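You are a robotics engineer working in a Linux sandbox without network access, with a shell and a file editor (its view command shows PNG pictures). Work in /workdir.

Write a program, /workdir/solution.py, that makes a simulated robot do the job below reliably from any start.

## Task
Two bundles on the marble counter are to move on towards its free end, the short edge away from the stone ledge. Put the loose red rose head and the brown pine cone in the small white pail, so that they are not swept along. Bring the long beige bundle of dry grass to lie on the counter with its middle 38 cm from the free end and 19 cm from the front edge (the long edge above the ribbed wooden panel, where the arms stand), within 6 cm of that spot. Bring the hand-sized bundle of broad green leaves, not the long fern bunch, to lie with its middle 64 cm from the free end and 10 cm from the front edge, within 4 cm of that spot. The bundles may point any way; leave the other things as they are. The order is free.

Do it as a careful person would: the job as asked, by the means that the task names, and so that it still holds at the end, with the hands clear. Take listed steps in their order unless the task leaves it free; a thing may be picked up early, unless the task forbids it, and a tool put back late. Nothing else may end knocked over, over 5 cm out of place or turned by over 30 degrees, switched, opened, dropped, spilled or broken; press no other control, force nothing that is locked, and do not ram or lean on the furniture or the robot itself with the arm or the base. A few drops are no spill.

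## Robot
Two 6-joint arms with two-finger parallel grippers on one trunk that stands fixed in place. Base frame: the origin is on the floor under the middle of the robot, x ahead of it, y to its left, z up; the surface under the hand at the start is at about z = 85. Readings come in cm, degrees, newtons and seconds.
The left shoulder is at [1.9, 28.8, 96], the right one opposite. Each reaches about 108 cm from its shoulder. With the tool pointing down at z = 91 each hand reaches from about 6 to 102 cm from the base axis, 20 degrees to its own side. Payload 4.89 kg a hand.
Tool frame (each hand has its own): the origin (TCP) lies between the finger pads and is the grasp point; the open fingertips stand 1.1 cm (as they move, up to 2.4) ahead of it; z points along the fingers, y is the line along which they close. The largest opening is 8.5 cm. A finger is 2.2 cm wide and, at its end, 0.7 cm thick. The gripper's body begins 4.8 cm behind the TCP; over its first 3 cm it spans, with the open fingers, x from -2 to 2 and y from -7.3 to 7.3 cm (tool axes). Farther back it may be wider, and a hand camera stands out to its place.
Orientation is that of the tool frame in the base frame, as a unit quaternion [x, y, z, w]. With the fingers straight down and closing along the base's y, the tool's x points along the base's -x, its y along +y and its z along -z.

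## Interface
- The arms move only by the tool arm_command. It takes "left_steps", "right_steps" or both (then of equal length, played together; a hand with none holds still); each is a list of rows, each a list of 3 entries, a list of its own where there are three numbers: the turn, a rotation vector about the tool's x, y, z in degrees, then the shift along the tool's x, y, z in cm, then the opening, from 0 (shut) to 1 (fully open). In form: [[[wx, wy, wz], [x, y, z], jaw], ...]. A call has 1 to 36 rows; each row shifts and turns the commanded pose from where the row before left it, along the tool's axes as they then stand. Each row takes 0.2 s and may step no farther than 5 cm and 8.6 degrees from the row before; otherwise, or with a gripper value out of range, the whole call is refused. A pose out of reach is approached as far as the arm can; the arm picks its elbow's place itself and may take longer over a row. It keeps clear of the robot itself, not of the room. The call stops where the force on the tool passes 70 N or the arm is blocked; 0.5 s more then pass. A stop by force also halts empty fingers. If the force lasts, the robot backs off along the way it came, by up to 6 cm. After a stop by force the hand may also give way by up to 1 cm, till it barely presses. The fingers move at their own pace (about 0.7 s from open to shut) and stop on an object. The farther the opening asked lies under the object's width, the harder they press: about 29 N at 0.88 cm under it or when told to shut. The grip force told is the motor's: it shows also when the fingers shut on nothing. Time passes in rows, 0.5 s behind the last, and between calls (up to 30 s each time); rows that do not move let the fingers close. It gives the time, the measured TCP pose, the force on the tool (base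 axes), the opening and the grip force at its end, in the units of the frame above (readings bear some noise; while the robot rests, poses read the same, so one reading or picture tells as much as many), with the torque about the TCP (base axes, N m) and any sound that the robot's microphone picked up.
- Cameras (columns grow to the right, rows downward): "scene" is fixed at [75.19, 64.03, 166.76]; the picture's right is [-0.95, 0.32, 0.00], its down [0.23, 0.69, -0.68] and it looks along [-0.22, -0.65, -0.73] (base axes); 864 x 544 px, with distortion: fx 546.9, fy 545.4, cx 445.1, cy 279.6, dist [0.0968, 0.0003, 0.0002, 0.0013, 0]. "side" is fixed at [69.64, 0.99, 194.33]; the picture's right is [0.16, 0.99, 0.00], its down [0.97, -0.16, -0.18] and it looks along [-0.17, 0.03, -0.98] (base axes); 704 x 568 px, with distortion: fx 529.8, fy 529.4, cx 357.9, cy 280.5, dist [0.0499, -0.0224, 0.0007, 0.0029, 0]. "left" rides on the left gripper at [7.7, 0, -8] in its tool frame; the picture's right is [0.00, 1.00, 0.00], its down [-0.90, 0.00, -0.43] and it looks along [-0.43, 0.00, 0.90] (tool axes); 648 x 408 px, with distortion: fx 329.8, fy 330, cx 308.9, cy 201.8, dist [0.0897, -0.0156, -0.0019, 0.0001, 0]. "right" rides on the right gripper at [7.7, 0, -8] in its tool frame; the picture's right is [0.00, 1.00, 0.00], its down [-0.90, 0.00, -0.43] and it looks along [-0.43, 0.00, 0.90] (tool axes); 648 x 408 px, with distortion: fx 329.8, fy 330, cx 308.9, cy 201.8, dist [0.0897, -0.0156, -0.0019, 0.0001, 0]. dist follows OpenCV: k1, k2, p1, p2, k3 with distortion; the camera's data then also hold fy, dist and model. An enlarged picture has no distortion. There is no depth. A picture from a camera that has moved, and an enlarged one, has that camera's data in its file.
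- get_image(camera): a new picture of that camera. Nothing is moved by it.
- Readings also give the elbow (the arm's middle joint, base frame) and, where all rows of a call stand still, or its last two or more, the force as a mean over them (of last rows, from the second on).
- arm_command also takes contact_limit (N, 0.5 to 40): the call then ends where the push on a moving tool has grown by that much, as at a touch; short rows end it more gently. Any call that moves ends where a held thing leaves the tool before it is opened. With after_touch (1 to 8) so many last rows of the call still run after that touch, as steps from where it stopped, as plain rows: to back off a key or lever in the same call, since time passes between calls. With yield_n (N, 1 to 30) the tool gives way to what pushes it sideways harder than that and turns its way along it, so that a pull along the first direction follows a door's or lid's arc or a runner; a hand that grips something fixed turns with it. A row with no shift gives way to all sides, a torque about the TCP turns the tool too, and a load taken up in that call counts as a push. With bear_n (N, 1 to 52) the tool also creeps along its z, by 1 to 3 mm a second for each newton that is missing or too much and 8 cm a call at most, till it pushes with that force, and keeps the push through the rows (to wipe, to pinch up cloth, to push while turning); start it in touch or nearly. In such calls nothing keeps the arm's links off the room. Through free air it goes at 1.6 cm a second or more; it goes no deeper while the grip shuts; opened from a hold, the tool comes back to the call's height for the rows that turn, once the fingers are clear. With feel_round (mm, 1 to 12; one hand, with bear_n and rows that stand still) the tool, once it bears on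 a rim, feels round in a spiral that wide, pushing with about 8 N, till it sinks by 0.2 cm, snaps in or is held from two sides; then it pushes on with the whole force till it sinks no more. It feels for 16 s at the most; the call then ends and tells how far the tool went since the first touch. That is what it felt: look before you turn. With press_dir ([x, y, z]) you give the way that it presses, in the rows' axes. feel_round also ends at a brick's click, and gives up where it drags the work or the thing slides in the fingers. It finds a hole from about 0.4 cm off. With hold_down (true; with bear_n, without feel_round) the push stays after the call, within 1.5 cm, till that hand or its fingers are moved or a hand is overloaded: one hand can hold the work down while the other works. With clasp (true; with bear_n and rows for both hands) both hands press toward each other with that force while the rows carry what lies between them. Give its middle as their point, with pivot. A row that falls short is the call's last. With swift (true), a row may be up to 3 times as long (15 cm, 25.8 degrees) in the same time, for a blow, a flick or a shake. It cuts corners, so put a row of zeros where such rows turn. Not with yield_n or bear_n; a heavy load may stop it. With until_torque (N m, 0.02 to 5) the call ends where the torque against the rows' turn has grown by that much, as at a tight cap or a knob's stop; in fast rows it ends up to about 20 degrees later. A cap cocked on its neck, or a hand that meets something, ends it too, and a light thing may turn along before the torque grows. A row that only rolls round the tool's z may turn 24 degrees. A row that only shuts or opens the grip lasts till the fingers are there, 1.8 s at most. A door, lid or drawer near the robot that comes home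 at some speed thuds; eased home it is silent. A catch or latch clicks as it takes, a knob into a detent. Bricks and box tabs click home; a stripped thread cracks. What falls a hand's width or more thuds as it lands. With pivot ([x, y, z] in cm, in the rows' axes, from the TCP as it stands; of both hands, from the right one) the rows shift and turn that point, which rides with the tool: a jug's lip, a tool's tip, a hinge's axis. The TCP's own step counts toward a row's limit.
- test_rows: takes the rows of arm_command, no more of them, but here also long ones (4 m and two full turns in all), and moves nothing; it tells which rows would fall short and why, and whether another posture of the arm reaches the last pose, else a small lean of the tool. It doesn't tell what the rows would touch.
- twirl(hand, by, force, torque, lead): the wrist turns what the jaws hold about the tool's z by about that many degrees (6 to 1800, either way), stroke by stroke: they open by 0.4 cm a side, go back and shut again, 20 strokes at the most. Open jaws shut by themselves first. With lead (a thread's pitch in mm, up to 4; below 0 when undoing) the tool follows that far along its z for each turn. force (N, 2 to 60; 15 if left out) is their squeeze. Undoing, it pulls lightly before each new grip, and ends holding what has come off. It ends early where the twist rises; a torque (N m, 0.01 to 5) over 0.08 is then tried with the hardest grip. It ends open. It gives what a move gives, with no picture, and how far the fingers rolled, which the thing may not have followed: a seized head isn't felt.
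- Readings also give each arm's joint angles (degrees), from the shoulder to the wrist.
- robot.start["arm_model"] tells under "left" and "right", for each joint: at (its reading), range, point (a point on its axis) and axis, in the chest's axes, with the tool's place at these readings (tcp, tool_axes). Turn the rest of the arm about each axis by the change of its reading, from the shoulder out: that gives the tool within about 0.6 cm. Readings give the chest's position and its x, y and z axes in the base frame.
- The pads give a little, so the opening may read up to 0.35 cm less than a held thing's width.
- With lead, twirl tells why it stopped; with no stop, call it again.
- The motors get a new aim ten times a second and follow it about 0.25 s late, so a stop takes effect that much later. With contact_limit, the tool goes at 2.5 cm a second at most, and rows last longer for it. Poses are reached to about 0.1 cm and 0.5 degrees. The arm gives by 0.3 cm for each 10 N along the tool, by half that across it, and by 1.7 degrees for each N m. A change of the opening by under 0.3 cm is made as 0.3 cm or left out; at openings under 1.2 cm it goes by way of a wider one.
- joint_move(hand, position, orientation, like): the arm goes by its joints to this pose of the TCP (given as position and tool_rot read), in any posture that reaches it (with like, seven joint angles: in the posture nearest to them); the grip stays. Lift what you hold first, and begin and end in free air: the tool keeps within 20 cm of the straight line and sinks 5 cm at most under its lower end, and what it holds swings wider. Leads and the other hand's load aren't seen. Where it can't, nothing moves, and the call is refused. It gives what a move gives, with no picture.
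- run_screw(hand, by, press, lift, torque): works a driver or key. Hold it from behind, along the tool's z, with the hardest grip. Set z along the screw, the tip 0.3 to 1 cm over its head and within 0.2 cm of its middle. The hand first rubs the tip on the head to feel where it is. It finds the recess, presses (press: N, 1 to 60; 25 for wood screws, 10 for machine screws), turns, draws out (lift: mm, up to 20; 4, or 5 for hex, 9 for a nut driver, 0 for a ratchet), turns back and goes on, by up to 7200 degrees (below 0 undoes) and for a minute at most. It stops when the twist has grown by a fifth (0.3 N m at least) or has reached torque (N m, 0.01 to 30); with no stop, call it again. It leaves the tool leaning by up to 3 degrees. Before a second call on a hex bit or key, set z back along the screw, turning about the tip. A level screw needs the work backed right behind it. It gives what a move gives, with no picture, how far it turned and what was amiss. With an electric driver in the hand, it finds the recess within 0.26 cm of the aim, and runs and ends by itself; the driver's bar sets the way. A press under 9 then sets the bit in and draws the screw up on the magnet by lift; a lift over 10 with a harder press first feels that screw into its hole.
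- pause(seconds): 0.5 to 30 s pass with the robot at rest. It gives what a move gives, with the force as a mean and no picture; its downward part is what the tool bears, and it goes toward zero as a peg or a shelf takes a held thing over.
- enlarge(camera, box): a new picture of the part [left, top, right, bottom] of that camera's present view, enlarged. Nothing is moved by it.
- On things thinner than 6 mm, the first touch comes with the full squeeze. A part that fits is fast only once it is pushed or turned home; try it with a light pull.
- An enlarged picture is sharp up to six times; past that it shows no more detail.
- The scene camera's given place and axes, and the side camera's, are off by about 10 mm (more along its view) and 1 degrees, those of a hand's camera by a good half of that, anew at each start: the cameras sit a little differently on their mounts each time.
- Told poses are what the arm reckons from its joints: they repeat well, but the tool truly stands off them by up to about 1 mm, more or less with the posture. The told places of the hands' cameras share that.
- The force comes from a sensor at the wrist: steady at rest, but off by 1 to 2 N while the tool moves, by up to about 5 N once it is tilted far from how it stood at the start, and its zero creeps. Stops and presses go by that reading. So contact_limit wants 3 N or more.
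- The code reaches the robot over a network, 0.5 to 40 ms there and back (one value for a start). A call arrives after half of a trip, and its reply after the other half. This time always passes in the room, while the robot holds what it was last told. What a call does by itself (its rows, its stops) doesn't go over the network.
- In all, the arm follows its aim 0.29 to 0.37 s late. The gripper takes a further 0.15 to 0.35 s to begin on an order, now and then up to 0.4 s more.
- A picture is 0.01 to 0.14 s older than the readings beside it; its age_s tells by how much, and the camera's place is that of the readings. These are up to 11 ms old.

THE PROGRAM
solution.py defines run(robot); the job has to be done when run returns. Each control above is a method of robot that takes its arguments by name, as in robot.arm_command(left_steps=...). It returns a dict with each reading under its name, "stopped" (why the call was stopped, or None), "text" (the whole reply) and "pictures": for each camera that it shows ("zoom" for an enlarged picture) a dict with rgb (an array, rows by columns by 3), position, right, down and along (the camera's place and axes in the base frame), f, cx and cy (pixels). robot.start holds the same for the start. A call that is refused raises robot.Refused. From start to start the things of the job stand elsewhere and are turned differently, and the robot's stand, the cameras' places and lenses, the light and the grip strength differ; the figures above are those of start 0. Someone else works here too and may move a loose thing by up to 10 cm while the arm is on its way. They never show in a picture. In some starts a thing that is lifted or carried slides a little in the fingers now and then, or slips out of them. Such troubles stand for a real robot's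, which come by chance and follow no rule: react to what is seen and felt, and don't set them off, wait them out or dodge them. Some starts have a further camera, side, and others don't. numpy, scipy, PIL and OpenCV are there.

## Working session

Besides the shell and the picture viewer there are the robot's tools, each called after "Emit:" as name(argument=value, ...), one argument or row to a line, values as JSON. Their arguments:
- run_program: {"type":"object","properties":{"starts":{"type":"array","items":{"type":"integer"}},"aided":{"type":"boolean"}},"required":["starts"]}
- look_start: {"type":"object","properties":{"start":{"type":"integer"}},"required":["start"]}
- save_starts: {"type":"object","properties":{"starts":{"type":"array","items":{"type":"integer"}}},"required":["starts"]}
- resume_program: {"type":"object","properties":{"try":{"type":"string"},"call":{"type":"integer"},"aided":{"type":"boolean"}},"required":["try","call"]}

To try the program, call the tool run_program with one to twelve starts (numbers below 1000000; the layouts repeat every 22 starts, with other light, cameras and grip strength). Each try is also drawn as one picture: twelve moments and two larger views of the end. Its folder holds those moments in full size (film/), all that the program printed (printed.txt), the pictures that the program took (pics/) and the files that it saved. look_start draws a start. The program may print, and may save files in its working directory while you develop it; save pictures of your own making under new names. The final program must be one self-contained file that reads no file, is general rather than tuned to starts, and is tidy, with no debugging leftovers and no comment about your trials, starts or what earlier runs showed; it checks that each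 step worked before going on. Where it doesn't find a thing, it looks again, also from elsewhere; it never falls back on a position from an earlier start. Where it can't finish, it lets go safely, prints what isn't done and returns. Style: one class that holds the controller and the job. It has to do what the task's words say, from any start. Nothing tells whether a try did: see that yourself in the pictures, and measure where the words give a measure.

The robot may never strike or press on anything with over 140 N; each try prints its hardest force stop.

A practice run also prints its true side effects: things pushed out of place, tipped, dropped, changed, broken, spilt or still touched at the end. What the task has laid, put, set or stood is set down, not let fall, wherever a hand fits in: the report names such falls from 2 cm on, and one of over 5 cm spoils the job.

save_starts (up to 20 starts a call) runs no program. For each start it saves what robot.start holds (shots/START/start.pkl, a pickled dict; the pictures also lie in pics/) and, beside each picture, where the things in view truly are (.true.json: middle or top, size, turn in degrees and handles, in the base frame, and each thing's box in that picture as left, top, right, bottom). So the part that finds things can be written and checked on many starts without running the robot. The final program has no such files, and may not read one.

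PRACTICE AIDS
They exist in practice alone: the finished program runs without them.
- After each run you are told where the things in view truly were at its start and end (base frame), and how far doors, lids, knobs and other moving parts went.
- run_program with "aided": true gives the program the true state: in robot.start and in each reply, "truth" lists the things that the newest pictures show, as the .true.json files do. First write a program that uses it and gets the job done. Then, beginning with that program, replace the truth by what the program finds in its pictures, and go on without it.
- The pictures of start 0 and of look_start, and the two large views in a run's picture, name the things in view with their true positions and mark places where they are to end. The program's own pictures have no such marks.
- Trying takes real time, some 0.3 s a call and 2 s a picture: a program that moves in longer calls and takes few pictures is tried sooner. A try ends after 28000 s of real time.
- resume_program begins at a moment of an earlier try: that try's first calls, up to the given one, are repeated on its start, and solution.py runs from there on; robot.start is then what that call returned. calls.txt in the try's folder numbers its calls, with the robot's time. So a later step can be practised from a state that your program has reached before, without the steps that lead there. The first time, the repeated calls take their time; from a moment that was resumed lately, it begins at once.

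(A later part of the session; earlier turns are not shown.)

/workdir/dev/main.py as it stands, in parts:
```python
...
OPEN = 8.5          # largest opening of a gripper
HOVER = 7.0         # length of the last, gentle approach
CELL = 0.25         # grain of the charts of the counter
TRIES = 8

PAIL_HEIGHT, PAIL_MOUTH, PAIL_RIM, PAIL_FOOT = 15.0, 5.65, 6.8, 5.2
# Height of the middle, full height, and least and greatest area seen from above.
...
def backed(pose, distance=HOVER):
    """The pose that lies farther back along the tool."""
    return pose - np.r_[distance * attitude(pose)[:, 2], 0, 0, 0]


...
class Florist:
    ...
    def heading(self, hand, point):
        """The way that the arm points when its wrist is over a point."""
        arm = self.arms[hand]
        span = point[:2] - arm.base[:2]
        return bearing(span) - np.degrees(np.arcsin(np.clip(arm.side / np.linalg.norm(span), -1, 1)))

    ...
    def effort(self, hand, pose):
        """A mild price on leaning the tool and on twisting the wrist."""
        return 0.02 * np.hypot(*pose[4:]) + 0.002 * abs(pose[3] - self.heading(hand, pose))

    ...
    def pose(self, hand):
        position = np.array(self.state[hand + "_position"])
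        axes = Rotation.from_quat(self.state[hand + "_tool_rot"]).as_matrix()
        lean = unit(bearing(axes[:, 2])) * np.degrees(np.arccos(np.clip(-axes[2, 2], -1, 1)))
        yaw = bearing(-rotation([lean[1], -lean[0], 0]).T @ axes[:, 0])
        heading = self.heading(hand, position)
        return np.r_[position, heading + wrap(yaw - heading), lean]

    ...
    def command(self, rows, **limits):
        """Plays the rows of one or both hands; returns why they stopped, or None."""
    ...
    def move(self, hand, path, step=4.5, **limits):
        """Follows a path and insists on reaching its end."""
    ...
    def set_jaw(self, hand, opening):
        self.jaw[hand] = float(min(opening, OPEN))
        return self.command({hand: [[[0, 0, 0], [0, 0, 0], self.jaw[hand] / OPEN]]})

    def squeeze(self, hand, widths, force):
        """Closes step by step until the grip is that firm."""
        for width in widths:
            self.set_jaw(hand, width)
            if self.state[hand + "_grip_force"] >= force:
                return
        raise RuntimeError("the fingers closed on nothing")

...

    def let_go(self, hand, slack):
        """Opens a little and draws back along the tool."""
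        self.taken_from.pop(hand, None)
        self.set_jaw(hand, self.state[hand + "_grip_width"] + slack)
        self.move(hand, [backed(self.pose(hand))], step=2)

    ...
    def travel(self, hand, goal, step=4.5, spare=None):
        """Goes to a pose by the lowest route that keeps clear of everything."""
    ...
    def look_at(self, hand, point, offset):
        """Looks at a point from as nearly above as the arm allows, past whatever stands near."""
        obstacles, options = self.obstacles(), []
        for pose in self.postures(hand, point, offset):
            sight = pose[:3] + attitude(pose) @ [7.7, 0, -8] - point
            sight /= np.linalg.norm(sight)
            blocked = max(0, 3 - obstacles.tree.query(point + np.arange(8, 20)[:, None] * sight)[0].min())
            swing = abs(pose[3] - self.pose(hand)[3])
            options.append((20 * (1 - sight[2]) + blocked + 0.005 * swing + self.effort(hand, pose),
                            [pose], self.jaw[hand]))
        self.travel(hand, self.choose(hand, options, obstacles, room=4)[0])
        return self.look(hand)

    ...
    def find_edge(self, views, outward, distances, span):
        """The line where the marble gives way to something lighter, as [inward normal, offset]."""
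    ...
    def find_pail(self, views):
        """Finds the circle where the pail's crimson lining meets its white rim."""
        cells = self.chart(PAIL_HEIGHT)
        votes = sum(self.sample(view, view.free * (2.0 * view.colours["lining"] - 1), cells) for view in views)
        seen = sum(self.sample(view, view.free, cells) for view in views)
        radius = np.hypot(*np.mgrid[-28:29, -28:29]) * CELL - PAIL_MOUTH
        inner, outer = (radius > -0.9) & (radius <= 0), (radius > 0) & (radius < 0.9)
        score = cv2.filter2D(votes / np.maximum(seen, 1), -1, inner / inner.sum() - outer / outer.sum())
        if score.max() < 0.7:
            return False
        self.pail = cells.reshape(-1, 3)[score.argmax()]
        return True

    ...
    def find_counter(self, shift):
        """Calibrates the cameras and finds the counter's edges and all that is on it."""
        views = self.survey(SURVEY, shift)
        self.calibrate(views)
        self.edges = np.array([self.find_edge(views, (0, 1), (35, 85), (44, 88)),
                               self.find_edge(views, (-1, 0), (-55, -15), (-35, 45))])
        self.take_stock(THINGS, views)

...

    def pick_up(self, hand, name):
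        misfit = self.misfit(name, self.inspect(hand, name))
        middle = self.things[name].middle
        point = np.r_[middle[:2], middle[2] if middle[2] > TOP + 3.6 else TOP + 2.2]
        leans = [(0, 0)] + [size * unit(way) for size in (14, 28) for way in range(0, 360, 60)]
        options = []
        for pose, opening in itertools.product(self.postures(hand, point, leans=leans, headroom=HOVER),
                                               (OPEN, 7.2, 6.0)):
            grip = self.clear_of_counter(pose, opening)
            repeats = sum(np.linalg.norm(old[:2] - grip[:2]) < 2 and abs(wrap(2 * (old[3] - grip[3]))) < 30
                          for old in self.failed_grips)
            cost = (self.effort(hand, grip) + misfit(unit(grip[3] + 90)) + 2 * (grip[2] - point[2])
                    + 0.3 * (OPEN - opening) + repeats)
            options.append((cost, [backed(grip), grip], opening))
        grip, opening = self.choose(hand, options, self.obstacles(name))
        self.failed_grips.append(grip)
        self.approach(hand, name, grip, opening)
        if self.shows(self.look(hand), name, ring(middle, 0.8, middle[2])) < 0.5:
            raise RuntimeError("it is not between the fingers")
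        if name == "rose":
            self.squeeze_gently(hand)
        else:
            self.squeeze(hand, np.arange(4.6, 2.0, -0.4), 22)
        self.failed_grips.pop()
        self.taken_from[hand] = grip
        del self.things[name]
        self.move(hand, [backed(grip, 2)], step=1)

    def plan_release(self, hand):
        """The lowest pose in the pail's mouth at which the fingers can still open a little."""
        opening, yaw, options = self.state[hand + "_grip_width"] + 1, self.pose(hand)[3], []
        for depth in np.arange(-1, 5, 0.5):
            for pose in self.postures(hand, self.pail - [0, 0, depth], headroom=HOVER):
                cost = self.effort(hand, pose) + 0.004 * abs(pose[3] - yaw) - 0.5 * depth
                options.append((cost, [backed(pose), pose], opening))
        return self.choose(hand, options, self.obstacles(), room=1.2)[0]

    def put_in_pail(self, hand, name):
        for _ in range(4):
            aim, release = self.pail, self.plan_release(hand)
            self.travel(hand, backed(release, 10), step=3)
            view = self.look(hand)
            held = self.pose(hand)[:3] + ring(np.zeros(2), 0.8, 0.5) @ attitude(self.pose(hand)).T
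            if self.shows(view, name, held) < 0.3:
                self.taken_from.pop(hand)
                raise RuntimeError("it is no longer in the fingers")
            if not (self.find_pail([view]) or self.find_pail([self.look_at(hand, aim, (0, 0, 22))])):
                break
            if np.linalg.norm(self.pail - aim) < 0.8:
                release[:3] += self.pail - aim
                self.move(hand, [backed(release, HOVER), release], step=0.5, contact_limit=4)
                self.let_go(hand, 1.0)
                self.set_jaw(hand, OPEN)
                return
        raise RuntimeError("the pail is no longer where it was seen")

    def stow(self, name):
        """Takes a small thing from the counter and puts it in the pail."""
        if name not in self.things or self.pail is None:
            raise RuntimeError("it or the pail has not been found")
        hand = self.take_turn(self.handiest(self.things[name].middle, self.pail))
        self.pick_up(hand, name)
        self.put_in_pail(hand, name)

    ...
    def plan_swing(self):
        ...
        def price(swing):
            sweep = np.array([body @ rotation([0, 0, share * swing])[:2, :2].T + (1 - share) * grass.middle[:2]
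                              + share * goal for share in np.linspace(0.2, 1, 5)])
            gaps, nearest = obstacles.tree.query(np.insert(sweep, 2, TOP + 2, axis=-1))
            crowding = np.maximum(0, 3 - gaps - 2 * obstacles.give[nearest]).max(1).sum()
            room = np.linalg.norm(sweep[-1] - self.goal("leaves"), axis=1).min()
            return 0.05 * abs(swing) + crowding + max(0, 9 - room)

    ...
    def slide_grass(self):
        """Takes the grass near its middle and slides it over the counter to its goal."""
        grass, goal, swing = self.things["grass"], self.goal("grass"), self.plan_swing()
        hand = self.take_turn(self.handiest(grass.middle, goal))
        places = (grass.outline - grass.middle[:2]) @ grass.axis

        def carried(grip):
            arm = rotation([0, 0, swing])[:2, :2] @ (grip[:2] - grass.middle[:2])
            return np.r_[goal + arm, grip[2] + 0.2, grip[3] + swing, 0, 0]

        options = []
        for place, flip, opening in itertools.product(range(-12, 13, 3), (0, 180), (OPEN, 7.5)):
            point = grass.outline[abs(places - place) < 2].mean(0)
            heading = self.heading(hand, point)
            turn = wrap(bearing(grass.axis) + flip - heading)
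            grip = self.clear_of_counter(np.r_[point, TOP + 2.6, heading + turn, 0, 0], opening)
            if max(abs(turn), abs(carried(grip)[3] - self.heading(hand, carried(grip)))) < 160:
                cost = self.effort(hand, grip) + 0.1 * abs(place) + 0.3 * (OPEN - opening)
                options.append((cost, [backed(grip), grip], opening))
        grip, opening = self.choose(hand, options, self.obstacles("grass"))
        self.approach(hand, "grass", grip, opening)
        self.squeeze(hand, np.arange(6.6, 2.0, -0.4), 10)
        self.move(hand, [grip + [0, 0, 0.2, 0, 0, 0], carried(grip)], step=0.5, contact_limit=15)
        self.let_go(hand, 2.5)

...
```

```bash
cd /workdir; python3 - <<'E'
s=open('dev/main.py').read()
s=s.replace("15.0, 5.65, 6.8, 5.2","15.0, 6.2, 7.1, 5.6")
s=s.replace("TRIES = 8\n","TRIM = 0.5          # width of the light strip that forms the front edge\nTRIES = 8\n")
s=s.replace("self.find_edge(views, (-1, 0), (-55, -15), (-35, 45))])","self.find_edge(views, (-1, 0), (-55, -15), (-35, 45)) - [0, 0, TRIM]])")
s=s.replace('''        """A mild price on leaning the tool and on twisting the wrist."""
        return 0.02 * np.hypot(*pose[4:]) + 0.002 * abs(pose[3] - self.heading(hand, pose))''','''        """A mild price on leaning the tool, on twisting the wrist and on turning it from where it is."""
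        return (0.02 * np.hypot(*pose[4:]) + 0.002 * abs(pose[3] - self.heading(hand, pose))
                + 0.003 * abs(pose[3] - self.pose(hand)[3]))''')
s=s.replace('''            swing = abs(pose[3] - self.pose(hand)[3])
            options.append((20 * (1 - sight[2]) + blocked + 0.005 * swing + self.effort(hand, pose),
                            [pose], self.jaw[hand]))''','''            options.append((20 * (1 - sight[2]) + blocked + self.effort(hand, pose), [pose], self.jaw[hand]))''')
s=s.replace('''        opening, yaw, options = self.state[hand + "_grip_width"] + 1, self.pose(hand)[3], []''','''        opening, options = self.state[hand + "_grip_width"] + 1, []''')
s=s.replace('''                cost = self.effort(hand, pose) + 0.004 * abs(pose[3] - yaw) - 0.5 * depth
                options.append((cost, [backed(pose), pose], opening))''','''                options.append((self.effort(hand, pose) - 0.5 * depth, [backed(pose), pose], opening))''')
s=s.replace("max(0, 9 - room)","max(0, 10 - room)")
s=s.replace("np.mgrid[-28:29, -28:29]","np.mgrid[-30:31, -30:31]")
open('dev/main.py','w').write(s)
E
cat dev/main.py dev/tail.py > solution.py
```

```text
(no output)
```

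Emit:
run_program(
  starts=[101,102,103,104,105,106,107,108],
)

```text
start 101: the program ran to its end; ended at 230 s after 153 calls; force stops 0; side effects: none; picture: runs/014_start101/film.png
truly, at the start (base frame, cm): rose head middle [38.3, -8.9, 86.7], turned 126.0 degrees; dye pail middle [89.5, -24.9, 92.5], turned -72.0 degrees; pine cone middle [89.8, -7.9, 87.8], turned 16.0 degrees; dry grass bundle middle [62.0, 3.0, 87.7], turned 0.0 degrees; marble counter top [49.0, 10.0, 85.0], turned -90.0 degrees; bundle of washed leaves middle [45.4, -22.7, 86.7], turned 0.0 degrees; fern bunch middle [52.0, -43.2, 89.4], turned -90.0 degrees; rose petal middle [36.6, -46.3, 85.1], turned 110.0 degrees
truly, at the end (base frame, cm): rose head middle [92.6, -23.7, 86.8], turned -125.0 degrees; dye pail middle [89.5, -25.0, 92.5], turned -72.0 degrees; pine cone middle [89.4, -26.1, 88.2], turned 11.0 degrees; dry grass bundle middle [53.4, 22.4, 87.7], turned 15.0 degrees; marble counter top [49.0, 10.0, 85.0], turned -90.0 degrees; bundle of washed leaves middle [45.8, -3.0, 86.7], turned -15.0 degrees; fern bunch middle [52.0, -43.2, 89.4], turned -90.0 degrees; rose petal middle [36.6, -46.3, 85.1], turned 110.0 degrees; rose petal middle [62.2, 60.3, 85.2], turned -100.0 degrees
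truly, parts that move: blue tape dispenser roll turns from 0 (shut) to 360 (open) degrees: -0 at the start, -0 to -0 on the way, -0 at the end; blue small tape dispenser roll turns from 0 (shut) to 360 (open) degrees: -0 at the start, -0 to -0 on the way, -0 at the end
Done.

start 102: the program ran to its end; ended at 271 s after 182 calls; force stops 0; side effects: none; picture: runs/014_start102/film.png
truly, at the start (base frame, cm): rose head middle [45.6, 4.7, 86.7], turned -35.0 degrees; dye pail middle [82.5, -14.8, 92.5], turned -88.0 degrees; pine cone middle [86.5, 2.1, 87.8], turned 148.0 degrees; dry grass bundle middle [62.0, 3.0, 87.7], turned 0.0 degrees; marble counter top [49.0, 10.0, 85.0], turned -90.0 degrees; bundle of washed leaves middle [45.4, -22.7, 86.7], turned 0.0 degrees; fern bunch middle [52.0, -43.2, 89.4], turned -90.0 degrees
truly, at the end (base frame, cm): rose head middle [81.1, -17.7, 86.8], turned -66.0 degrees; dye pail middle [82.5, -14.7, 92.5], turned -88.0 degrees; pine cone middle [82.4, -12.3, 88.2], turned 128.0 degrees; dry grass bundle middle [53.3, 22.3, 87.7], turned 16.0 degrees; marble counter top [49.0, 10.0, 85.0], turned -90.0 degrees; bundle of washed leaves middle [45.8, -3.0, 86.7], turned -15.0 degrees; fern bunch middle [52.0, -43.2, 89.4], turned -90.0 degrees; rose petal middle [36.5, -46.3, 85.1], turned 110.0 degrees; rose petal middle [62.2, 60.2, 85.2], turned -100.0 degrees
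truly, parts that move: blue tape dispenser roll turns from 0 (shut) to 360 (open) degrees: -0 at the start, -0 to -0 on the way, -0 at the end; blue small tape dispenser roll turns from 0 (shut) to 360 (open) degrees: -0 at the start, -0 to -0 on the way, -0 at the end
stow cone: it has moved
Done.

start 103: the program ran to its end; ended at 284 s after 204 calls; force stops 0; side effects: none; picture: runs/014_start103/film.png
truly, at the start (base frame, cm): rose head middle [39.3, 9.1, 86.7], turned 31.0 degrees; dye pail middle [86.3, -14.9, 92.5], turned 23.0 degrees; pine cone middle [86.0, 9.4, 87.8], turned 158.0 degrees; dry grass bundle middle [62.0, 3.0, 87.7], turned 0.0 degrees; marble counter top [49.0, 10.0, 85.0], turned -90.0 degrees; bundle of washed leaves middle [45.4, -22.7, 86.7], turned 0.0 degrees
truly, at the end (base frame, cm): rose head middle [89.3, -14.0, 87.1], turned 118.0 degrees; dye pail middle [86.1, -14.8, 92.5], turned 25.0 degrees; pine cone middle [85.2, -17.3, 88.2], turned -152.0 degrees; dry grass bundle middle [53.3, 22.3, 87.7], turned 14.0 degrees; marble counter top [49.0, 10.0, 85.0], turned -90.0 degrees; bundle of washed leaves middle [46.1, -3.0, 86.7], turned -2.0 degrees; fern bunch middle [52.0, -43.2, 89.4], turned -90.0 degrees; rose petal middle [36.5, -46.3, 85.1], turned 110.0 degrees; rose petal middle [62.2, 60.2, 85.2], turned -100.0 degrees
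truly, parts that move: blue tape dispenser roll turns from 0 (shut) to 360 (open) degrees: -0 at the start, -0 to -0 on the way, -0 at the end; blue small tape dispenser roll turns from 0 (shut) to 360 (open) degrees: -0 at the start, -0 to -0 on the way, -0 at the end
stow rose: it slipped out of the fingers
Done.

start 104: the program ran to its end; ended at 225 s after 151 calls; force stops 0; side effects: none; picture: runs/014_start104/film.png
truly, at the start (base frame, cm): rose head middle [46.6, 8.6, 86.7], turned 95.0 degrees; dye pail middle [98.4, -22.4, 92.5], turned -89.0 degrees; pine cone middle [79.5, -18.6, 87.8], turned -94.0 degrees; dry grass bundle middle [62.0, -2.0, 87.7], turned 0.0 degrees; marble counter top [49.0, 5.0, 85.0], turned -90.0 degrees; bundle of washed leaves middle [46.9, -26.9, 86.7], turned -172.0 degrees
truly, at the end (base frame, cm): rose head middle [95.5, -23.2, 87.0], turned -36.0 degrees; dye pail middle [98.5, -22.4, 92.5], turned -89.0 degrees; pine cone middle [101.2, -21.7, 88.2], turned -75.0 degrees; dry grass bundle middle [53.4, 17.5, 87.7], turned 16.0 degrees; marble counter top [49.0, 5.0, 85.0], turned -90.0 degrees; bundle of washed leaves middle [45.3, -7.7, 86.7], turned 175.0 degrees; fern bunch middle [52.0, -48.2, 89.4], turned -90.0 degrees; rose petal middle [36.5, -51.3, 85.1], turned 110.0 degrees; rose petal middle [62.2, 55.2, 85.2], turned -100.0 degrees
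truly, parts that move: blue tape dispenser roll turns from 0 (shut) to 360 (open) degrees: -0 at the start, -0 to -0 on the way, -0 at the end; blue small tape dispenser roll turns from 0 (shut) to 360 (open) degrees: -0 at the start, -0 to -0 on the way, -0 at the end
Done.

start 105: the program ran to its end; ended at 280 s after 186 calls; force stops 0; side effects: none; picture: runs/014_start105/film.png
truly, at the start (base frame, cm): rose head middle [53.1, 1.0, 86.7], turned 141.0 degrees; dye pail middle [90.9, -24.0, 92.5], turned -57.0 degrees; pine cone middle [81.7, 5.4, 87.8], turned -89.0 degrees; dry grass bundle middle [67.0, 3.0, 87.7], turned 0.0 degrees; marble counter top [54.0, 10.0, 85.0], turned -90.0 degrees; bundle of washed leaves middle [50.4, -22.7, 86.7], turned 0.0 degrees
truly, at the end (base frame, cm): rose head middle [92.5, -26.2, 87.2], turned -20.0 degrees; dye pail middle [90.9, -24.0, 92.5], turned -57.0 degrees; pine cone middle [88.7, -24.2, 86.8], turned 159.0 degrees; dry grass bundle middle [58.3, 22.6, 87.7], turned 16.0 degrees; marble counter top [54.0, 10.0, 85.0], turned -90.0 degrees; bundle of washed leaves middle [51.0, -3.0, 86.7], turned -2.0 degrees; rose petal middle [41.6, -46.3, 85.1], turned 110.0 degrees; fern bunch middle [57.0, -43.2, 89.4], turned -90.0 degrees
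truly, parts that move: blue tape dispenser roll turns from 0 (shut) to 360 (open) degrees: -0 at the start, -0 to -0 on the way, -0 at the end; blue small tape dispenser roll turns from 0 (shut) to 360 (open) degrees: -0 at the start, -0 to -0 on the way, -0 at the end
slide_grass: it slipped out of the fingers
Done.

start 106: the program ran to its end; ended at 630 s after 432 calls; force stops 0; side effects: none; picture: runs/014_start106/film.png
truly, at the start (base frame, cm): rose head middle [41.6, 4.0, 86.7], turned 179.0 degrees; dye pail middle [96.9, 2.7, 92.5], turned -13.0 degrees; pine cone middle [76.8, 15.8, 87.8], turned -174.0 degrees; dry grass bundle middle [62.0, 8.0, 87.7], turned 0.0 degrees; marble counter top [49.0, 15.0, 85.0], turned -90.0 degrees; bundle of washed leaves middle [44.0, -14.6, 86.7], turned 176.0 degrees; fern bunch middle [52.0, -38.2, 89.4], turned -90.0 degrees; posy in blue paper middle [94.4, -45.3, 95.8], turned -90.0 degrees; rose petal middle [36.6, -41.3, 85.1], turned 110.0 degrees
truly, at the end (base frame, cm): rose head middle [97.9, 0.2, 86.6], turned -68.0 degrees; dye pail middle [96.9, 2.7, 92.5], turned -13.0 degrees; pine cone middle [86.6, 16.2, 87.8], turned -174.0 degrees; dry grass bundle middle [53.4, 27.2, 87.7], turned 16.0 degrees; marble counter top [49.0, 15.0, 85.0], turned -90.0 degrees; bundle of washed leaves middle [45.4, 2.0, 86.7], turned 166.0 degrees; fern bunch middle [52.0, -38.2, 89.4], turned -90.0 degrees; rose petal middle [36.6, -41.3, 85.1], turned 110.0 degrees
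truly, parts that move: blue tape dispenser roll turns from 0 (shut) to 360 (open) degrees: -0 at the start, -0 to -0 on the way, -0 at the end; blue small tape dispenser roll turns from 0 (shut) to 360 (open) degrees: -0 at the start, -0 to -0 on the way, -0 at the end
stow cone: it has moved
stow cone: the fingers closed on nothing
stow cone: the fingers closed on nothing
stow cone: the fingers closed on nothing
stow cone: the fingers closed on nothing
stow cone: the fingers closed on nothing
stow cone: the fingers closed on nothing
stow cone: the fingers closed on nothing
Not done: the cone is not in the pail.

start 107: the program ran to its end; ended at 215 s after 152 calls; force stops 0; side effects: none; picture: runs/014_start107/film.png
truly, at the start (base frame, cm): rose head middle [54.1, 6.1, 86.7], turned 163.0 degrees; dye pail middle [87.9, -21.5, 92.5], turned -4.0 degrees; pine cone middle [80.1, -6.8, 87.8], turned -92.0 degrees; dry grass bundle middle [67.0, 3.0, 87.7], turned 0.0 degrees; marble counter top [54.0, 10.0, 85.0], turned -90.0 degrees; bundle of washed leaves middle [54.5, -20.9, 86.7], turned 88.0 degrees; fern bunch middle [57.0, -43.2, 89.4], turned -90.0 degrees; rose petal middle [41.5, -46.3, 85.1], turned 110.0 degrees
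truly, at the end (base frame, cm): rose head middle [91.3, -21.2, 87.2], turned 117.0 degrees; dye pail middle [88.0, -21.5, 92.5], turned -4.0 degrees; pine cone middle [88.2, -19.7, 86.8], turned -60.0 degrees; dry grass bundle middle [58.4, 22.2, 87.7], turned 15.0 degrees; marble counter top [54.0, 10.0, 85.0], turned -90.0 degrees; bundle of washed leaves middle [48.9, -3.2, 86.7], turned 112.0 degrees; rose petal middle [41.5, -46.3, 85.1], turned 110.0 degrees; fern bunch middle [57.0, -43.2, 89.4], turned -90.0 degrees
truly, parts that move: blue tape dispenser roll turns from 0 (shut) to 360 (open) degrees: -0 at the start, -0 to -0 on the way, -0 at the end; blue small tape dispenser roll turns from 0 (shut) to 360 (open) degrees: -0 at the start, -0 to -0 on the way, -0 at the end
Done.

start 108: the program ran to its end; ended at 304 s after 203 calls; force stops 0; side effects: none; picture: runs/014_start108/film.png
truly, at the start (base frame, cm): rose head middle [37.8, 3.4, 86.7], turned -153.0 degrees; dye pail middle [86.2, -3.0, 92.5], turned 179.0 degrees; pine cone middle [77.4, -28.1, 87.8], turned -11.0 degrees; dry grass bundle middle [62.0, -2.0, 87.7], turned 0.0 degrees; marble counter top [49.0, 5.0, 85.0], turned -90.0 degrees; bundle of washed leaves middle [45.4, -27.7, 86.7], turned 0.0 degrees
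truly, at the end (base frame, cm): rose head middle [84.5, -3.6, 86.8], turned -107.0 degrees; dye pail middle [86.2, -2.9, 92.5], turned 178.0 degrees; pine cone middle [85.3, -0.4, 86.8], turned 126.0 degrees; dry grass bundle middle [53.3, 17.1, 87.7], turned 15.0 degrees; marble counter top [49.0, 5.0, 85.0], turned -90.0 degrees; bundle of washed leaves middle [46.2, -8.4, 86.7], turned -2.0 degrees; fern bunch middle [52.0, -48.2, 89.4], turned -90.0 degrees; rose petal middle [36.5, -51.3, 85.1], turned 110.0 degrees; rose petal middle [62.2, 55.2, 85.2], turned -100.0 degrees
truly, parts that move: blue tape dispenser roll turns from 0 (shut) to 360 (open) degrees: -0 at the start, -0 to -0 on the way, -0 at the end; blue small tape dispenser roll turns from 0 (shut) to 360 (open) degrees: -0 at the start, -0 to -0 on the way, -0 at the end
stow cone: it slipped out of the fingers
Done.
```

```bash
cd /workdir; cat > dev/lg.sh <<'E'
#!/bin/bash
# lg.sh run from to : log without the survey moves
cut -c1-${4:-175} $1/log.txt | awk '/^(take_stock|find_counter)$/{s=1} /^find_pail/{s=0} !s' | sed -n "$2,$3p" | sed 's/; the command.*//'
E
chmod +x dev/lg.sh; dev/lg.sh runs/014_start106 1 85
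```

```text
find_pail True [97.0, 2.6, 100.0]
take_stock -> {'cone': ([76.8, 15.7, 87.2], -172, 18), 'rose': ([41.2, 4.1, 86.7], 102, 8), 'grass': ([62.3, 8.3, 87.3], 85, 310), 'leaves': ([44.2, -14.6, 86.7], -168, 75)} {
  #17 t18 r n6 [40.0, -35.0, 120.0, 0.1, 0.1, 0.2] ask8.50 w8.52 g0.0 F[0.0, 0.5, 0.6] J6 -11.3 
pick_up left cone
inspect left cone
choose -> [80.2, 17.7, 111.2, -60.1, 0.0, 0.0] 8.5 gap 29.1 cpu 0.0
  #18 t20 l n5 [80.2, 17.6, 111.2, -60.3, -0.3, 0.0] ask8.50 w8.52 g0.1 F[-0.9, 0.6, 0.0] J6 -52.0 
  #19 view 10 left
choose -> [73.3, 13.7, 111.2, -60.1, 0.0, 0.0] 8.5 gap 32.0 cpu 0.0
  #20 t21 l n2 [73.4, 13.9, 111.1, -60.3, 0.4, 0.2] ask8.50 w8.52 g0.0 F[-0.1, 0.5, -0.4] J6 -48.0 
  #21 view 11 left
inspect -> {'cone': ([76.9, 15.8, 86.7], 121, 32), 'rose': ([41.2, 4.1, 86.7], 102, 8), 'grass': ([62.3, 8.3, 87.3], 85, 310), 'leaves': ([44.2, -14.6, 86.7], -168, 75)} 
choose -> [76.9, 15.8, 87.6, -80.1, 0.0, 0.0] 8.5 gap 1.9 cpu 0.0
approach left cone
  #22 t23 l n1 [73.4, 13.8, 111.2, -60.3, 0.2, 0.1] ask8.50 w8.52 g0.0 F[-0.3, 0.4, -0.1] J6 -48.1 
  #23 t25 l n4 [76.9, 15.8, 94.6, -80.0, -0.1, -0.1] ask8.50 w8.52 g0.0 F[-0.5, 0.4, -0.2] J6 -70.0 
  #24 view 12 left
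shows -> 0.0
approach RAISED it has moved
pick_up RAISED it has moved
recover
  #25 t26 l n1 [76.9, 15.8, 94.5, -79.9, 0.0, -0.2] ask8.50 w8.52 g0.1 F[-0.9, 0.5, 0.2] J6 -69.9 
  #26 t27 l n4 [76.9, 15.8, 101.6, -79.9, 0.0, -0.2] ask8.50 w8.52 g0.0 F[-0.7, -0.3, -0.7] J6 -69.9 
  #27 t30 l n12 [40.1, 45.0, 120.0, -0.1, 0.3, -0.0] ask8.50 w8.52 g0.1 F[-0.3, 0.2, 0.5] J6 -28.3 
in_pail cone
choose -> [91.0, 5.4, 110.3, 134.4, 23.1, -6.5] 8.5 gap 8.2 cpu 0.0
  #28 t35 l n19 [91.0, 5.4, 109.9, 134.6, 22.8, -6.2] ask8.50 w8.52 g0.1 F[-1.4, 1.4, 0.4] J6 149.6 
  #29 view 13 left
find_pail True [97.0, 2.6, 100.0]
in_pail -> False
find_pail True [97.0, 2.6, 100.0]
take_stock -> {'cone': ([84.5, 15.8, 87.2], 180, 18), 'rose': ([41.3, 4.1, 86.7], 102, 8), 'grass': ([62.3, 8.3, 87.3], 85, 308), 'leaves': ([44.2, -14.6, 86.7], -168, 75)} {'
  #46 t55 r n6 [40.0, -35.0, 120.0, 0.0, -0.1, -0.1] ask8.50 w8.52 g0.1 F[0.2, -0.3, -0.3] J6 -11.1 
pick_up left cone
inspect left cone
choose -> [84.3, 13.8, 111.4, -129.2, 7.9, -1.3] 8.5 gap 27.8 cpu 0.0
  #47 t58 l n10 [84.2, 13.7, 111.5, -129.5, 7.8, -1.3] ask8.50 w8.52 g0.1 F[-1.6, 0.5, 0.8] J6 -118.9 
  #48 view 24 left
choose -> [81.4, 18.3, 111.2, -129.2, 0.0, 0.0] 8.5 gap 28.5 cpu 0.0
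  #49 t59 l n2 [81.4, 18.3, 111.2, -129.1, 0.0, -0.4] ask8.50 w8.52 g0.1 F[-0.5, -0.6, -0.3] J6 -121.4 
  #50 view 25 left
inspect -> {'cone': ([84.6, 15.9, 86.9], 71, 30), 'rose': ([41.3, 4.1, 86.7], 102, 8), 'grass': ([62.3, 8.3, 87.3], 85, 308), 'leaves': ([44.2, -14.6, 86.7], -168, 75)} 
choose -> [84.6, 15.9, 87.9, 71.0, 7.0, 12.1] 8.5 gap 2.0 cpu 0.5
approach left cone
  #51 t61 l n1 [81.4, 18.3, 111.1, -129.1, -0.0, -0.3] ask8.50 w8.52 g0.0 F[-0.6, -0.8, -0.4] J6 -121.4 
  #52 t68 l n29 [83.8, 14.6, 94.6, 71.2, 6.9, 12.3] ask8.50 w8.52 g0.0 F[-1.1, -0.1, 0.3] J6 84.9 
  #53 view 26 left
shows -> 0.9458018
  #54 t71 l n14 [84.6, 15.9, 87.8, 71.2, 6.9, 12.3] ask8.50 w8.52 g0.1 F[-1.4, 0.1, 0.6] J6 83.8 
  #55 view 27 left
shows -> 0.8820801
  #56 t73 l n1 [84.6, 15.9, 87.8, 70.8, 6.9, 12.3] ask4.60 w4.64 g0.1 F[-1.6, -0.1, 0.2] J6 83.2 
  #57 t74 l n1 [84.6, 15.9, 87.8, 70.8, 6.9, 12.3] ask4.20 w4.24 g0.1 F[-1.7, -0.3, 0.4] J6 83.2 
  #58 t75 l n1 [84.6, 15.9, 87.8, 70.8, 6.9, 12.3] ask3.80 w3.84 g0.0 F[-1.5, -0.2, 0.3] J6 83.2 
  #59 t77 l n1 [84.6, 15.9, 87.8, 70.8, 6.9, 12.3] ask3.40 w3.8 g19.6 F[-1.8, 0.1, 0.1] J6 83.2 
  #60 t78 l n1 [84.6, 15.9, 87.8, 70.8, 6.9, 12.3] ask3.00 w3.8 g19.6 F[-1.5, 0.0, -0.1] J6 83.3 
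  #61 t78 l n1 [84.6, 15.9, 87.8, 70.8, 6.9, 12.3] ask2.60 w3.8 g19.7 F[-1.4, -0.1, 0.2] J6 83.3 
  #62 t79 l n1 [84.6, 15.9, 87.8, 70.8, 6.9, 12.3] ask2.20 w3.8 g19.1 F[-1.5, 0.1, 0.2] J6 83.3 
pick_up RAISED the fingers closed on nothing
recover
  #63 t81 l n1 [84.6, 15.9, 87.8, 70.8, 6.9, 12.3] ask4.80 w4.8 g0.0 F[-1.6, 0.0, 0.2] J6 83.2 
  #64 t82 l n4 [83.8, 14.4, 94.6, 70.8, 6.9, 12.3] ask4.80 w4.8 g0.0 F[-1.1, 0.5, -0.3] J6 84.4 
  #65 t86 l n15 [39.8, 44.9, 119.8, 0.1, 0.1, -0.1] ask4.80 w4.8 g0.0 F[0.1, -0.2, -0.6] J6 -28.1 
  #66 t88 l n1 [39.9, 45.0, 119.8, 0.1, 0.1, -0.1] ask8.50 w8.52 g0.0 F[-0.2, 0.2, -0.3] J6 -28.2 
in_pail cone
choose -> [92.7, 7.6, 110.7, 134.4, 25.0, -7.0] 8.5 gap 8.3 cpu 0.0
  #67 t92 l n19 [92.7, 7.5, 110.8, 134.5, 25.0, -7.0] ask8.50 w8.52 g0.1 F[-1.3, 1.6, -0.2] J6 147.8 
  #68 view 28 left
find_pail True [97.0, 2.6, 100.0]
in_pail -> False
find_pail True [97.0, 2.6, 100.0]
take_stock -> {'cone': ([84.6, 15.8, 87.2], 173, 19), 'rose': ([41.3, 4.1, 86.7], 99, 8), 'grass': ([62.3, 8.3, 87.3], 85, 310), 'leaves': ([44.2, -14.6, 86.7], -169, 75)} {'g
  #85 t112 r n6 [40.0, -35.1, 120.0, 0.1, -0.1, -0.0] ask8.50 w8.52 g0.0 F[0.1, 0.2, 0.8] J6 -11.3 
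pick_up left cone
inspect left cone
choose -> [83.9, 13.3, 111.4, -139.1, 7.9, -1.3] 8.5 gap 27.9 cpu 0.0
  #86 t115 l n11 [83.9, 13.2, 111.4, -139.3, 8.1, -0.8] ask8.50 w8.52 g0.0 F[-0.9, 0.7, -0.3] J6 -128.1 
  #87 view 39 left
choose -> [82.0, 18.8, 111.2, -139.1, 0.0, 0.0] 8.5 gap 28.2 cpu 0.0
  #88 t116 l n2 [82.1, 18.8, 111.2, -139.3, -0.2, -0.4] ask8.50 w8.52 g0.1 F[-0.8, 0.2, 0.2] J6 -132.0 
  #89 view 40 left
inspect -> {'cone': ([84.9, 15.9, 87.2], 66, 30), 'rose': ([41.3, 4.1, 86.7], 99, 8), 'grass': ([62.3, 8.3, 87.3], 85, 310), 'leaves': ([44.2, -14.6, 86.7], -169, 75)} 
choose -> [84.9, 15.9, 88.1, -79.0, 7.0, 12.1] 8.5 gap 1.7 cpu 0.6
approach left cone
  #90 t119 l n1 [82.1, 18.8, 111.2, -139.3, -0.2, -0.3] ask8.50 w8.52 g0.2 F[-0.7, 0.0, 0.1] J6 -132.0 
```

```bash
cd /workdir; for r in runs/014_start10*; do echo == $r; awk '/^pick_up .* rose/{f=1} /^in_pail/{f=0} f' $r/log.txt | grep -E ' n[0-9]+ ' | grep -vE 'ask8.50' | awk '{for(i=1;i<=NF;i++){if($i~/^ask/)a=substr($i,4); if($i~/^w[0-9]/)w=substr($i,2); if($i~/^g-?[0-9]/)g=substr($i,2)}; if(g+0>0.45||/left the/||$4!="n1") printf "%s %s:%s/%s%s  ",($4=="n1"?"":$4),a,w,g,(/left the/?"L":"")} END{print ""}'; done; echo; grep -B7 -A6 'left the tool' runs/014_start105/log.txt | cut -c1-200 | head -32; grep -B9 -A3 'left the tool' runs/014_start108/log.txt | cut -c1-200 | head -14;  grep -h -A1 '^put_in_pail . *[a-z]* [a-z]*$\|^put_in_pail [lr]' runs/014_start10*/log.txt | grep choose
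```

```text
== runs/014_start101
 3.60:3.67/0.1L  n2 3.60:3.67/0.3  n24 3.60:3.64/0.3  n21 3.60:3.67/0.3  n4 4.67:4.65/0.0  
== runs/014_start102
 3.80:3.84/0.6   3.70:3.57/0.8   3.60:3.61/0.1L  n3 3.60:3.61/0.7  n20 3.60:3.61/0.3  n22 3.60:3.61/0.8  n4 4.61:4.6/0.0  
== runs/014_start103
 3.60:3.67/1.0   3.50:3.29/21.7  n2 3.50:3.6/0.9L  n4 4.60:4.63/0.1  n12 4.60:4.63/0.1   3.60:4.04/1.5L  n3 3.60:3.67/0.3  n24 3.60:3.67/0.4  n22 3.60:3.67/0.8  n4 4.67:4.68/0.0  
== runs/014_start104
 3.70:3.59/1.9  n2 3.70:3.59/0.9  n25 3.70:3.59/1.6  n20 3.70:3.59/1.7  n4 4.59:4.56/0.0  
== runs/014_start105
 3.70:3.6/0.8   3.60:3.6/1.0   3.50:3.48/1.4  n3 3.50:3.48/1.8  n22 3.50:3.48/2.0  n21 3.50:3.48/1.3  n4 4.48:4.52/0.1  
== runs/014_start106
 3.70:3.72/1.2  n2 3.70:3.72/0.8  n18 3.70:3.72/0.5  n21 3.70:3.72/0.7  n4 4.72:4.68/0.1  
== runs/014_start107
 3.80:3.83/0.5   3.70:3.56/0.9   3.60:3.6/1.7  n2 3.60:3.6/1.4  n21 3.60:3.6/1.3  n21 3.60:3.6/1.6  n4 4.60:4.64/0.0  
== runs/014_start108
 3.70:3.72/0.7   3.60:3.67/1.0   3.50:4.32/1.9L  n2 3.50:3.48/0.0  n21 3.50:3.48/0.1  n20 3.50:3.48/0.0  n4 4.48:4.49/0.1   3.60:3.6/1.1  n2 3.60:3.6/0.6  n18 3.60:3.6/0.5  n22 3.60:3.6/0.5  n4 4.60:4.6/0.1  

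  #96 t149 l n15 [67.0, 3.2, 87.6, -95.4, -0.2, -0.1] ask8.50 w8.52 g0.0 F[0.3, -0.1, 0.6] J6 -73.7 
  #97 t150 l n1 [66.9, 3.2, 87.6, -95.4, -0.2, -0.1] ask6.60 w6.64 g0.1 F[0.0, -0.3, 0.4] J6 -73.7 
  #98 t152 l n1 [66.9, 3.2, 87.6, -95.4, -0.2, -0.1] ask6.20 w6.24 g0.0 F[0.0, -0.3, 0.4] J6 -73.7 
  #99 t153 l n1 [67.0, 3.2, 87.6, -95.4, -0.2, -0.1] ask5.80 w5.84 g0.6 F[-0.2, -0.2, 0.5] J6 -73.7 
  #100 t154 l n1 [67.0, 3.2, 87.6, -95.4, -0.2, -0.1] ask5.40 w5.43 g0.0 F[-0.2, -0.5, 0.3] J6 -73.7 
  #101 t155 l n1 [66.9, 3.2, 87.6, -95.4, -0.2, -0.1] ask5.00 w5.04 g0.0 F[-0.3, 0.0, 0.3] J6 -73.7 
  #102 t157 l n1 [66.9, 3.2, 87.7, -95.4, -0.1, -0.1] ask4.60 w4.52 g30.7 F[-0.5, 0.1, 3.2] J6 -73.7 
  #103 t158 l n36 [66.9, 3.5, 87.8, -95.4, 0.0, 0.2] ask4.60 w4.68 g2.9 F[0.0, -0.5, 0.3] J6 -73.8 stopped in row 2 (left hand): the held thing left the tool; the commanded pose is now the measured on
slide_grass RAISED it slipped out of the fingers
recover
  #104 t159 l n1 [66.9, 3.5, 87.8, -95.4, 0.0, 0.2] ask5.68 w5.68 g0.2 F[-0.2, -0.5, 0.2] J6 -73.8 
  #105 t160 l n4 [66.9, 3.5, 94.8, -95.4, 0.1, 0.2] ask5.68 w5.68 g0.1 F[-0.2, 0.1, 0.3] J6 -73.8 
  #106 t164 l n13 [40.0, 44.9, 119.9, 0.1, 0.3, 0.0] ask5.68 w5.68 g0.0 F[0.2, -0.1, -0.1] J6 -28.0 
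  #107 t165 l n1 [40.0, 44.9, 119.9, 0.1, -0.3, 0.1] ask8.50 w8.52 g0.1 F[0.1, -0.3, 0.0] J6 -27.7 
  #27 t33 r n1 [77.4, -27.9, 87.6, -39.8, -0.0, 0.3] ask4.20 w4.2 g0.0 F[0.5, -0.6, 0.7] J6 40.3 
  #28 t34 r n1 [77.4, -27.9, 87.6, -39.8, -0.0, 0.3] ask3.80 w3.96 g27.4 F[0.1, -0.5, 0.9] J6 40.3 
  #29 t35 r n2 [77.3, -27.9, 89.6, -39.3, 0.4, 0.2] ask3.80 w3.96 g26.3 F[-0.5, 0.8, -0.6] J6 39.8 
put_in_pail right cone
choose -> [86.0, -3.1, 99.5, 17.3, 11.5, 3.6] 4.96 gap 1.0 cpu 0.6
  #30 t40 r n13 [84.1, -3.7, 109.2, 17.2, 11.3, 3.1] ask3.80 w3.96 g26.8 F[0.4, 0.5, -0.7] J6 0.1 
  #31 view 14 right
shows -> 0.91813153
find_pail True [86.0, -2.8, 100.0]
  #32 t41 r n20 [84.4, -3.4, 107.2, 17.1, 11.4, 3.8] ask3.80 w3.79 g0.1 F[0.4, 0.8, 0.1] J6 0.2 stopped in row 5 (right hand): the held thing left the tool; the commanded pose is now the measured one
put_in_pail RAISED it slipped out of the fingers
recover
  #33 t44 r n13 [40.0, -34.9, 120.0, 0.1, 0.2, 0.0] ask3.80 w3.79 g0.0 F[-0.2, 0.9, 0.1] J6 -11.1 
--
choose -> [89.5, -25.1, 99.5, 12.4, 4.0, 0.2] 5.12 gap 1.2 cpu 0.5
choose -> [89.5, -25.1, 96.0, 2.4, 2.0, 0.1] 4.67 gap 0.7 cpu 0.6
choose -> [82.8, -15.1, 96.5, -70.1, 0.0, 0.0] 4.3100000000000005 gap 0.9 cpu 0.3
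choose -> [82.5, -14.8, 96.0, 40.1, 0.0, 0.0] 4.609999999999999 gap 0.7 cpu 0.4
choose -> [86.4, -15.1, 96.0, -100.6, 0.0, 0.0] 5.04 gap 0.5 cpu 0.5
choose -> [86.1, -14.8, 96.0, -40.4, 0.0, 0.0] 4.67 gap 0.7 cpu 0.5
choose -> [98.5, -22.5, 100.0, 3.8, 25.9, 1.7] 4.82 gap 1.0 cpu 0.6
choose -> [98.5, -22.8, 100.0, 3.6, 24.0, 1.5] 4.59 gap 1.1 cpu 0.6
choose -> [91.0, -24.1, 99.5, 3.0, 8.0, 0.4] 4.8 gap 1.1 cpu 0.7
choose -> [91.0, -23.9, 96.5, 3.2, 6.0, 0.3] 4.48 gap 0.7 cpu 0.6
choose -> [97.0, 2.6, 100.5, -15.6, 34.7, -9.7] 4.720000000000001 gap 1.1 cpu 1.2
choose -> [88.1, -21.6, 99.5, -5.1, 4.0, 0.3] 5.08 gap 1.2 cpu 0.5
choose -> [87.9, -21.6, 96.0, -85.1, 0.0, 0.0] 4.6 gap 0.8 cpu 0.3
choose -> [86.0, -3.1, 99.5, 17.3, 11.5, 3.6] 4.96 gap 1.0 cpu 0.6
choose -> [86.5, -2.8, 96.5, 17.3, 11.5, 3.6] 4.48 gap 0.6 cpu 0.8
choose -> [86.0, -2.8, 99.5, 17.4, 11.4, 3.6] 4.6 gap 1.0 cpu 0.8
```

```bash
cd /workdir; cat > dev/rose.py <<'E'
import sys,re
for r in sys.argv[1:]:
    on=False; out=''
    for l in open(r+'/log.txt'):
        if re.match(r'pick_up \w+ rose',l): on=True; out+='\n  '
        if l.startswith(('in_pail ','recover')): on=False
        m=re.search(r' n(\d+) .*ask([\d.]+) w([\d.]+) g([-\d.]+)',l)
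        if on and m:
            n,a,w,g=int(m[1]),*map(float,m.groups()[1:]); L='L' if 'left the' in l else ''
            closing=abs(a*10-round(a*10))<0.01
            if a<4.05 and (closing or L or g>.45): out+=f"{'' if n==1 else '>'}{a:.2f}:{w-a:+.2f}/{g}{L} "
    print(r[5:],out)
E
python3 dev/rose.py runs/014_start10*; cat runs/012_start*/out.txt | cut -c1-150
```

```text
014_start101 
  4.00:+0.00/0.1 3.90:-0.01/0.0 3.80:+0.01/0.3 3.70:+0.05/0.3 3.60:+0.07/0.1L >3.60:+0.07/0.3 >3.60:+0.04/0.3 >3.60:+0.07/0.3 
014_start102 
  4.00:-0.01/0.1 3.90:+0.01/0.0 3.80:+0.04/0.6 3.70:-0.13/0.8 3.60:+0.01/0.1L >3.60:+0.01/0.7 >3.60:+0.01/0.3 >3.60:+0.01/0.8 
014_start103 
  4.00:+0.00/0.2 3.90:-0.01/0.1 3.80:-0.01/0.3 3.70:+0.06/0.3 3.60:+0.07/1.0 3.50:-0.21/21.7 >3.50:+0.10/0.9L 
  4.00:+0.04/0.0 3.90:+0.02/0.0 3.80:+0.04/0.1 3.70:+0.06/0.1 3.60:+0.44/1.5L >3.60:+0.07/0.3 >3.60:+0.07/0.4 >3.60:+0.07/0.8 
014_start104 
  4.00:+0.06/0.0 3.90:+0.04/0.0 3.80:+0.02/0.1 3.70:-0.11/1.9 >3.70:-0.11/0.9 >3.70:-0.11/1.6 >3.70:-0.11/1.7 
014_start105 
  4.00:+0.04/0.0 3.90:+0.03/0.0 3.80:+0.03/0.2 3.70:-0.10/0.8 3.60:+0.00/1.0 3.50:-0.02/1.4 >3.50:-0.02/1.8 >3.50:-0.02/2.0 >3.50:-0.02/1.3 
014_start106 
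  4.00:+0.04/0.1 3.90:+0.02/0.0 3.80:+0.08/0.4 3.70:+0.02/1.2 >3.70:+0.02/0.8 >3.70:+0.02/0.5 >3.70:+0.02/0.7 
014_start107 
  4.00:+0.00/0.1 3.90:+0.03/0.1 3.80:+0.03/0.5 3.70:-0.14/0.9 3.60:+0.00/1.7 >3.60:+0.00/1.4 >3.60:+0.00/1.3 >3.60:+0.00/1.6 
014_start108 
  4.00:-0.04/0.0 3.90:-0.01/0.0 3.80:-0.01/0.0 3.70:+0.02/0.7 3.60:+0.07/1.0 3.50:+0.82/1.9L >3.50:-0.02/0.0 >3.50:-0.02/0.1 >3.50:-0.02/0.0 
  4.00:-0.04/0.0 3.90:-0.01/0.1 3.80:-0.04/0.0 3.70:-0.03/0.0 3.60:+0.00/1.1 >3.60:+0.00/0.6 >3.60:+0.00/0.5 >3.60:+0.00/0.5 
rel -2 0 3.8:3.82/0.7 3.7:3.74/0.1L  Fz 1.7
rel 21 0 3.4:3.43/0.0L  Fz 1.0
rel 49 0 3.5:3.39/3.0 3.4:3.43/1.4 3.3:3.39/1.5 3.2:3.31/1.7 3.1:3.24/2.9 3.0:3.16/3.1  Fz 1.8
rel 66 0 3.4:3.47/0.9 3.3:3.35/1.1L  Fz 1.1
rel 90 0 3.7:3.74/0.8 3.6:3.51/1.6 3.5:3.55/1.5 3.4:3.51/2.1 3.3:3.43/2.2 3.2:3.35/2.9 3.1:3.28/3.1  Fz 2.0
rel 111 0 3.3:3.24/8.7  Fz 1.8
rel 121 0 3.5:3.47/0.2L  Fz 0.8
rel 159 0 3.5:4.02/2.0L  Fz 1.0
rel -1 0 3.9:3.96/0.6 3.8:3.83/0.1L  Fz 0.3
rel 21 0 3.5:3.53/0.0L  Fz -0.3
rel 45 0 3.4:3.40/1.3 3.3:3.27/2.0 3.2:3.23/0.1L  Fz 0.7
rel 65 0 3.3:3.33/0.8 3.2:3.27/1.7 3.1:3.14/0.0L  Fz 0.9
rel 90 0 3.4:3.27/1.6 3.3:3.27/2.0 3.2:3.20/2.2 3.1:3.37/6.8L  Fz 0.9
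rel 111 0 3.3:3.33/0.6 3.2:3.20/0.7L  Fz 0.9
rel 131 0 3.5:3.53/1.5 3.4:3.46/1.5 3.3:3.89/1.1L  Fz 0.3
rel -19 0 3.5:3.43/2.0 3.4:3.53/0.4L  Fz 0.8
rel 179 0 3.8:3.73/2.1 3.7:3.76/1.2 3.6:3.67/1.6 3.5:4.36/1.4L  Fz 0.3
rel 21 0 3.7:3.67/0.6 3.6:3.60/0.6 3.5:3.53/0.9 3.4:3.37/3.1  Fz 0.6
rel 48 0 3.5:3.47/1.6 3.4:3.40/2.1 3.3:3.37/2.3 3.2:3.24/1.2L  Fz 0.0
rel 66 0 3.3:3.20/1.8 3.2:3.24/2.1 3.1:3.17/2.1 3.0:3.11/3.1  Fz 1.1
rel 89 0 3.5:3.53/1.0 3.4:3.47/1.9 3.3:3.31/2.1 3.2:3.24/0.1L  Fz -0.5
rel 108 0 3.1:3.01/1.6 3.0:3.04/1.7 2.9:3.01/2.4 2.8:2.84/0.5L  Fz 0.1
rel 114 0 3.0:3.04/0.6 2.9:2.92/0.0L  Fz 0.0
rel 159 0 3.5:3.56/0.0L  Fz -0.4
```

```bash
cd /workdir; python3 - <<'E'
s=open('dev/main.py').read()
a=s.index("    def squeeze(self"); b=s.index("    def let_go(")
s=s[:a]+'''    def grip_force(self, hand):
        """The force with which the fingers rest, as a mean of a few readings."""
        forces = []
        for _ in range(3):
            self.set_jaw(hand, self.jaw[hand])
            forces.append(self.state[hand + "_grip_force"])
        return np.mean(forces)

    def squeeze(self, hand, widest, pinch):
        """Closes step by step until the fingers meet something, and then by `pinch` more."""
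        for width in np.arange(widest, 2.0, -0.4):
            self.set_jaw(hand, width)
            if self.state[hand + "_grip_force"] > 3:
                self.set_jaw(hand, self.state[hand + "_grip_width"] - pinch)
                if self.grip_force(hand) > 5:
                    return
        raise RuntimeError("the fingers closed on nothing")

    def squeeze_gently(self, hand):
        """Closes by millimetres, each from a wider opening, until the fingers just touch."""
        for width in np.arange(4.3, 2.6, -0.1):
            lost_touch = self.set_jaw(hand, width + 0.45)
            lost_touch = self.set_jaw(hand, width) or lost_touch
            deflected = abs(self.state[hand + "_grip_width"] - width) > 0.095
            if self.grip_force(hand) > 0.55 or deflected or lost_touch:
                return
        raise RuntimeError("the fingers closed on nothing")

'''+s[b:]
s=s.replace("self.squeeze(hand, np.arange(4.6, 2.0, -0.4), 22)","self.squeeze(hand, 4.6, 1.2)")
s=s.replace("self.squeeze(hand, np.arange(6.6, 2.0, -0.4), 10)","self.squeeze(hand, 6.6, 0.5)")
s=s.replace('''        self.taken_from[hand] = grip
        del self.things[name]
        self.move(hand, [backed(grip, 2)], step=1)
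''','''        self.taken_from[hand] = grip
        del self.things[name]
''')
s=s.replace("def pick_up(self, hand, name):","def take_hold(self, hand, name):").replace("self.pick_up(hand, name)","self.take_hold(hand, name)")
s=s.replace('''        for _ in range(4):
            aim, release = self.pail, self.plan_release(hand)
            self.travel(hand, backed(release, 10), step=3)''','''        release = self.plan_release(hand)
        self.move(hand, [backed(self.pose(hand), 2)], step=1)
        for _ in range(4):
            aim = self.pail
            self.travel(hand, backed(release, 10), step=3.5)''')
s=s.replace('''                self.let_go(hand, 1.0)
                self.set_jaw(hand, OPEN)
                return
''','''                self.let_go(hand, SLACK)
                self.set_jaw(hand, OPEN)
                return
            release = self.plan_release(hand)
''')
s=s.replace('self.state[hand + "_grip_width"] + 1, []','self.state[hand + "_grip_width"] + SLACK, []')
s=s.replace("- 0.5 * depth","- 0.3 * depth")
s=s.replace("CELL = 0.25 ","SLACK = 0.8         # how far the fingers open to let go in a tight place\nCELL = 0.25 ")
s=s.replace("self.let_go(hand, 1.0)","self.let_go(hand, SLACK)")
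open('dev/main.py','w').write(s)
E
sed -i 's/pick_up/take_hold/' dev/tail.py dev/rose.py; cat dev/main.py dev/tail.py > solution.py
```

```text
(no output)
```

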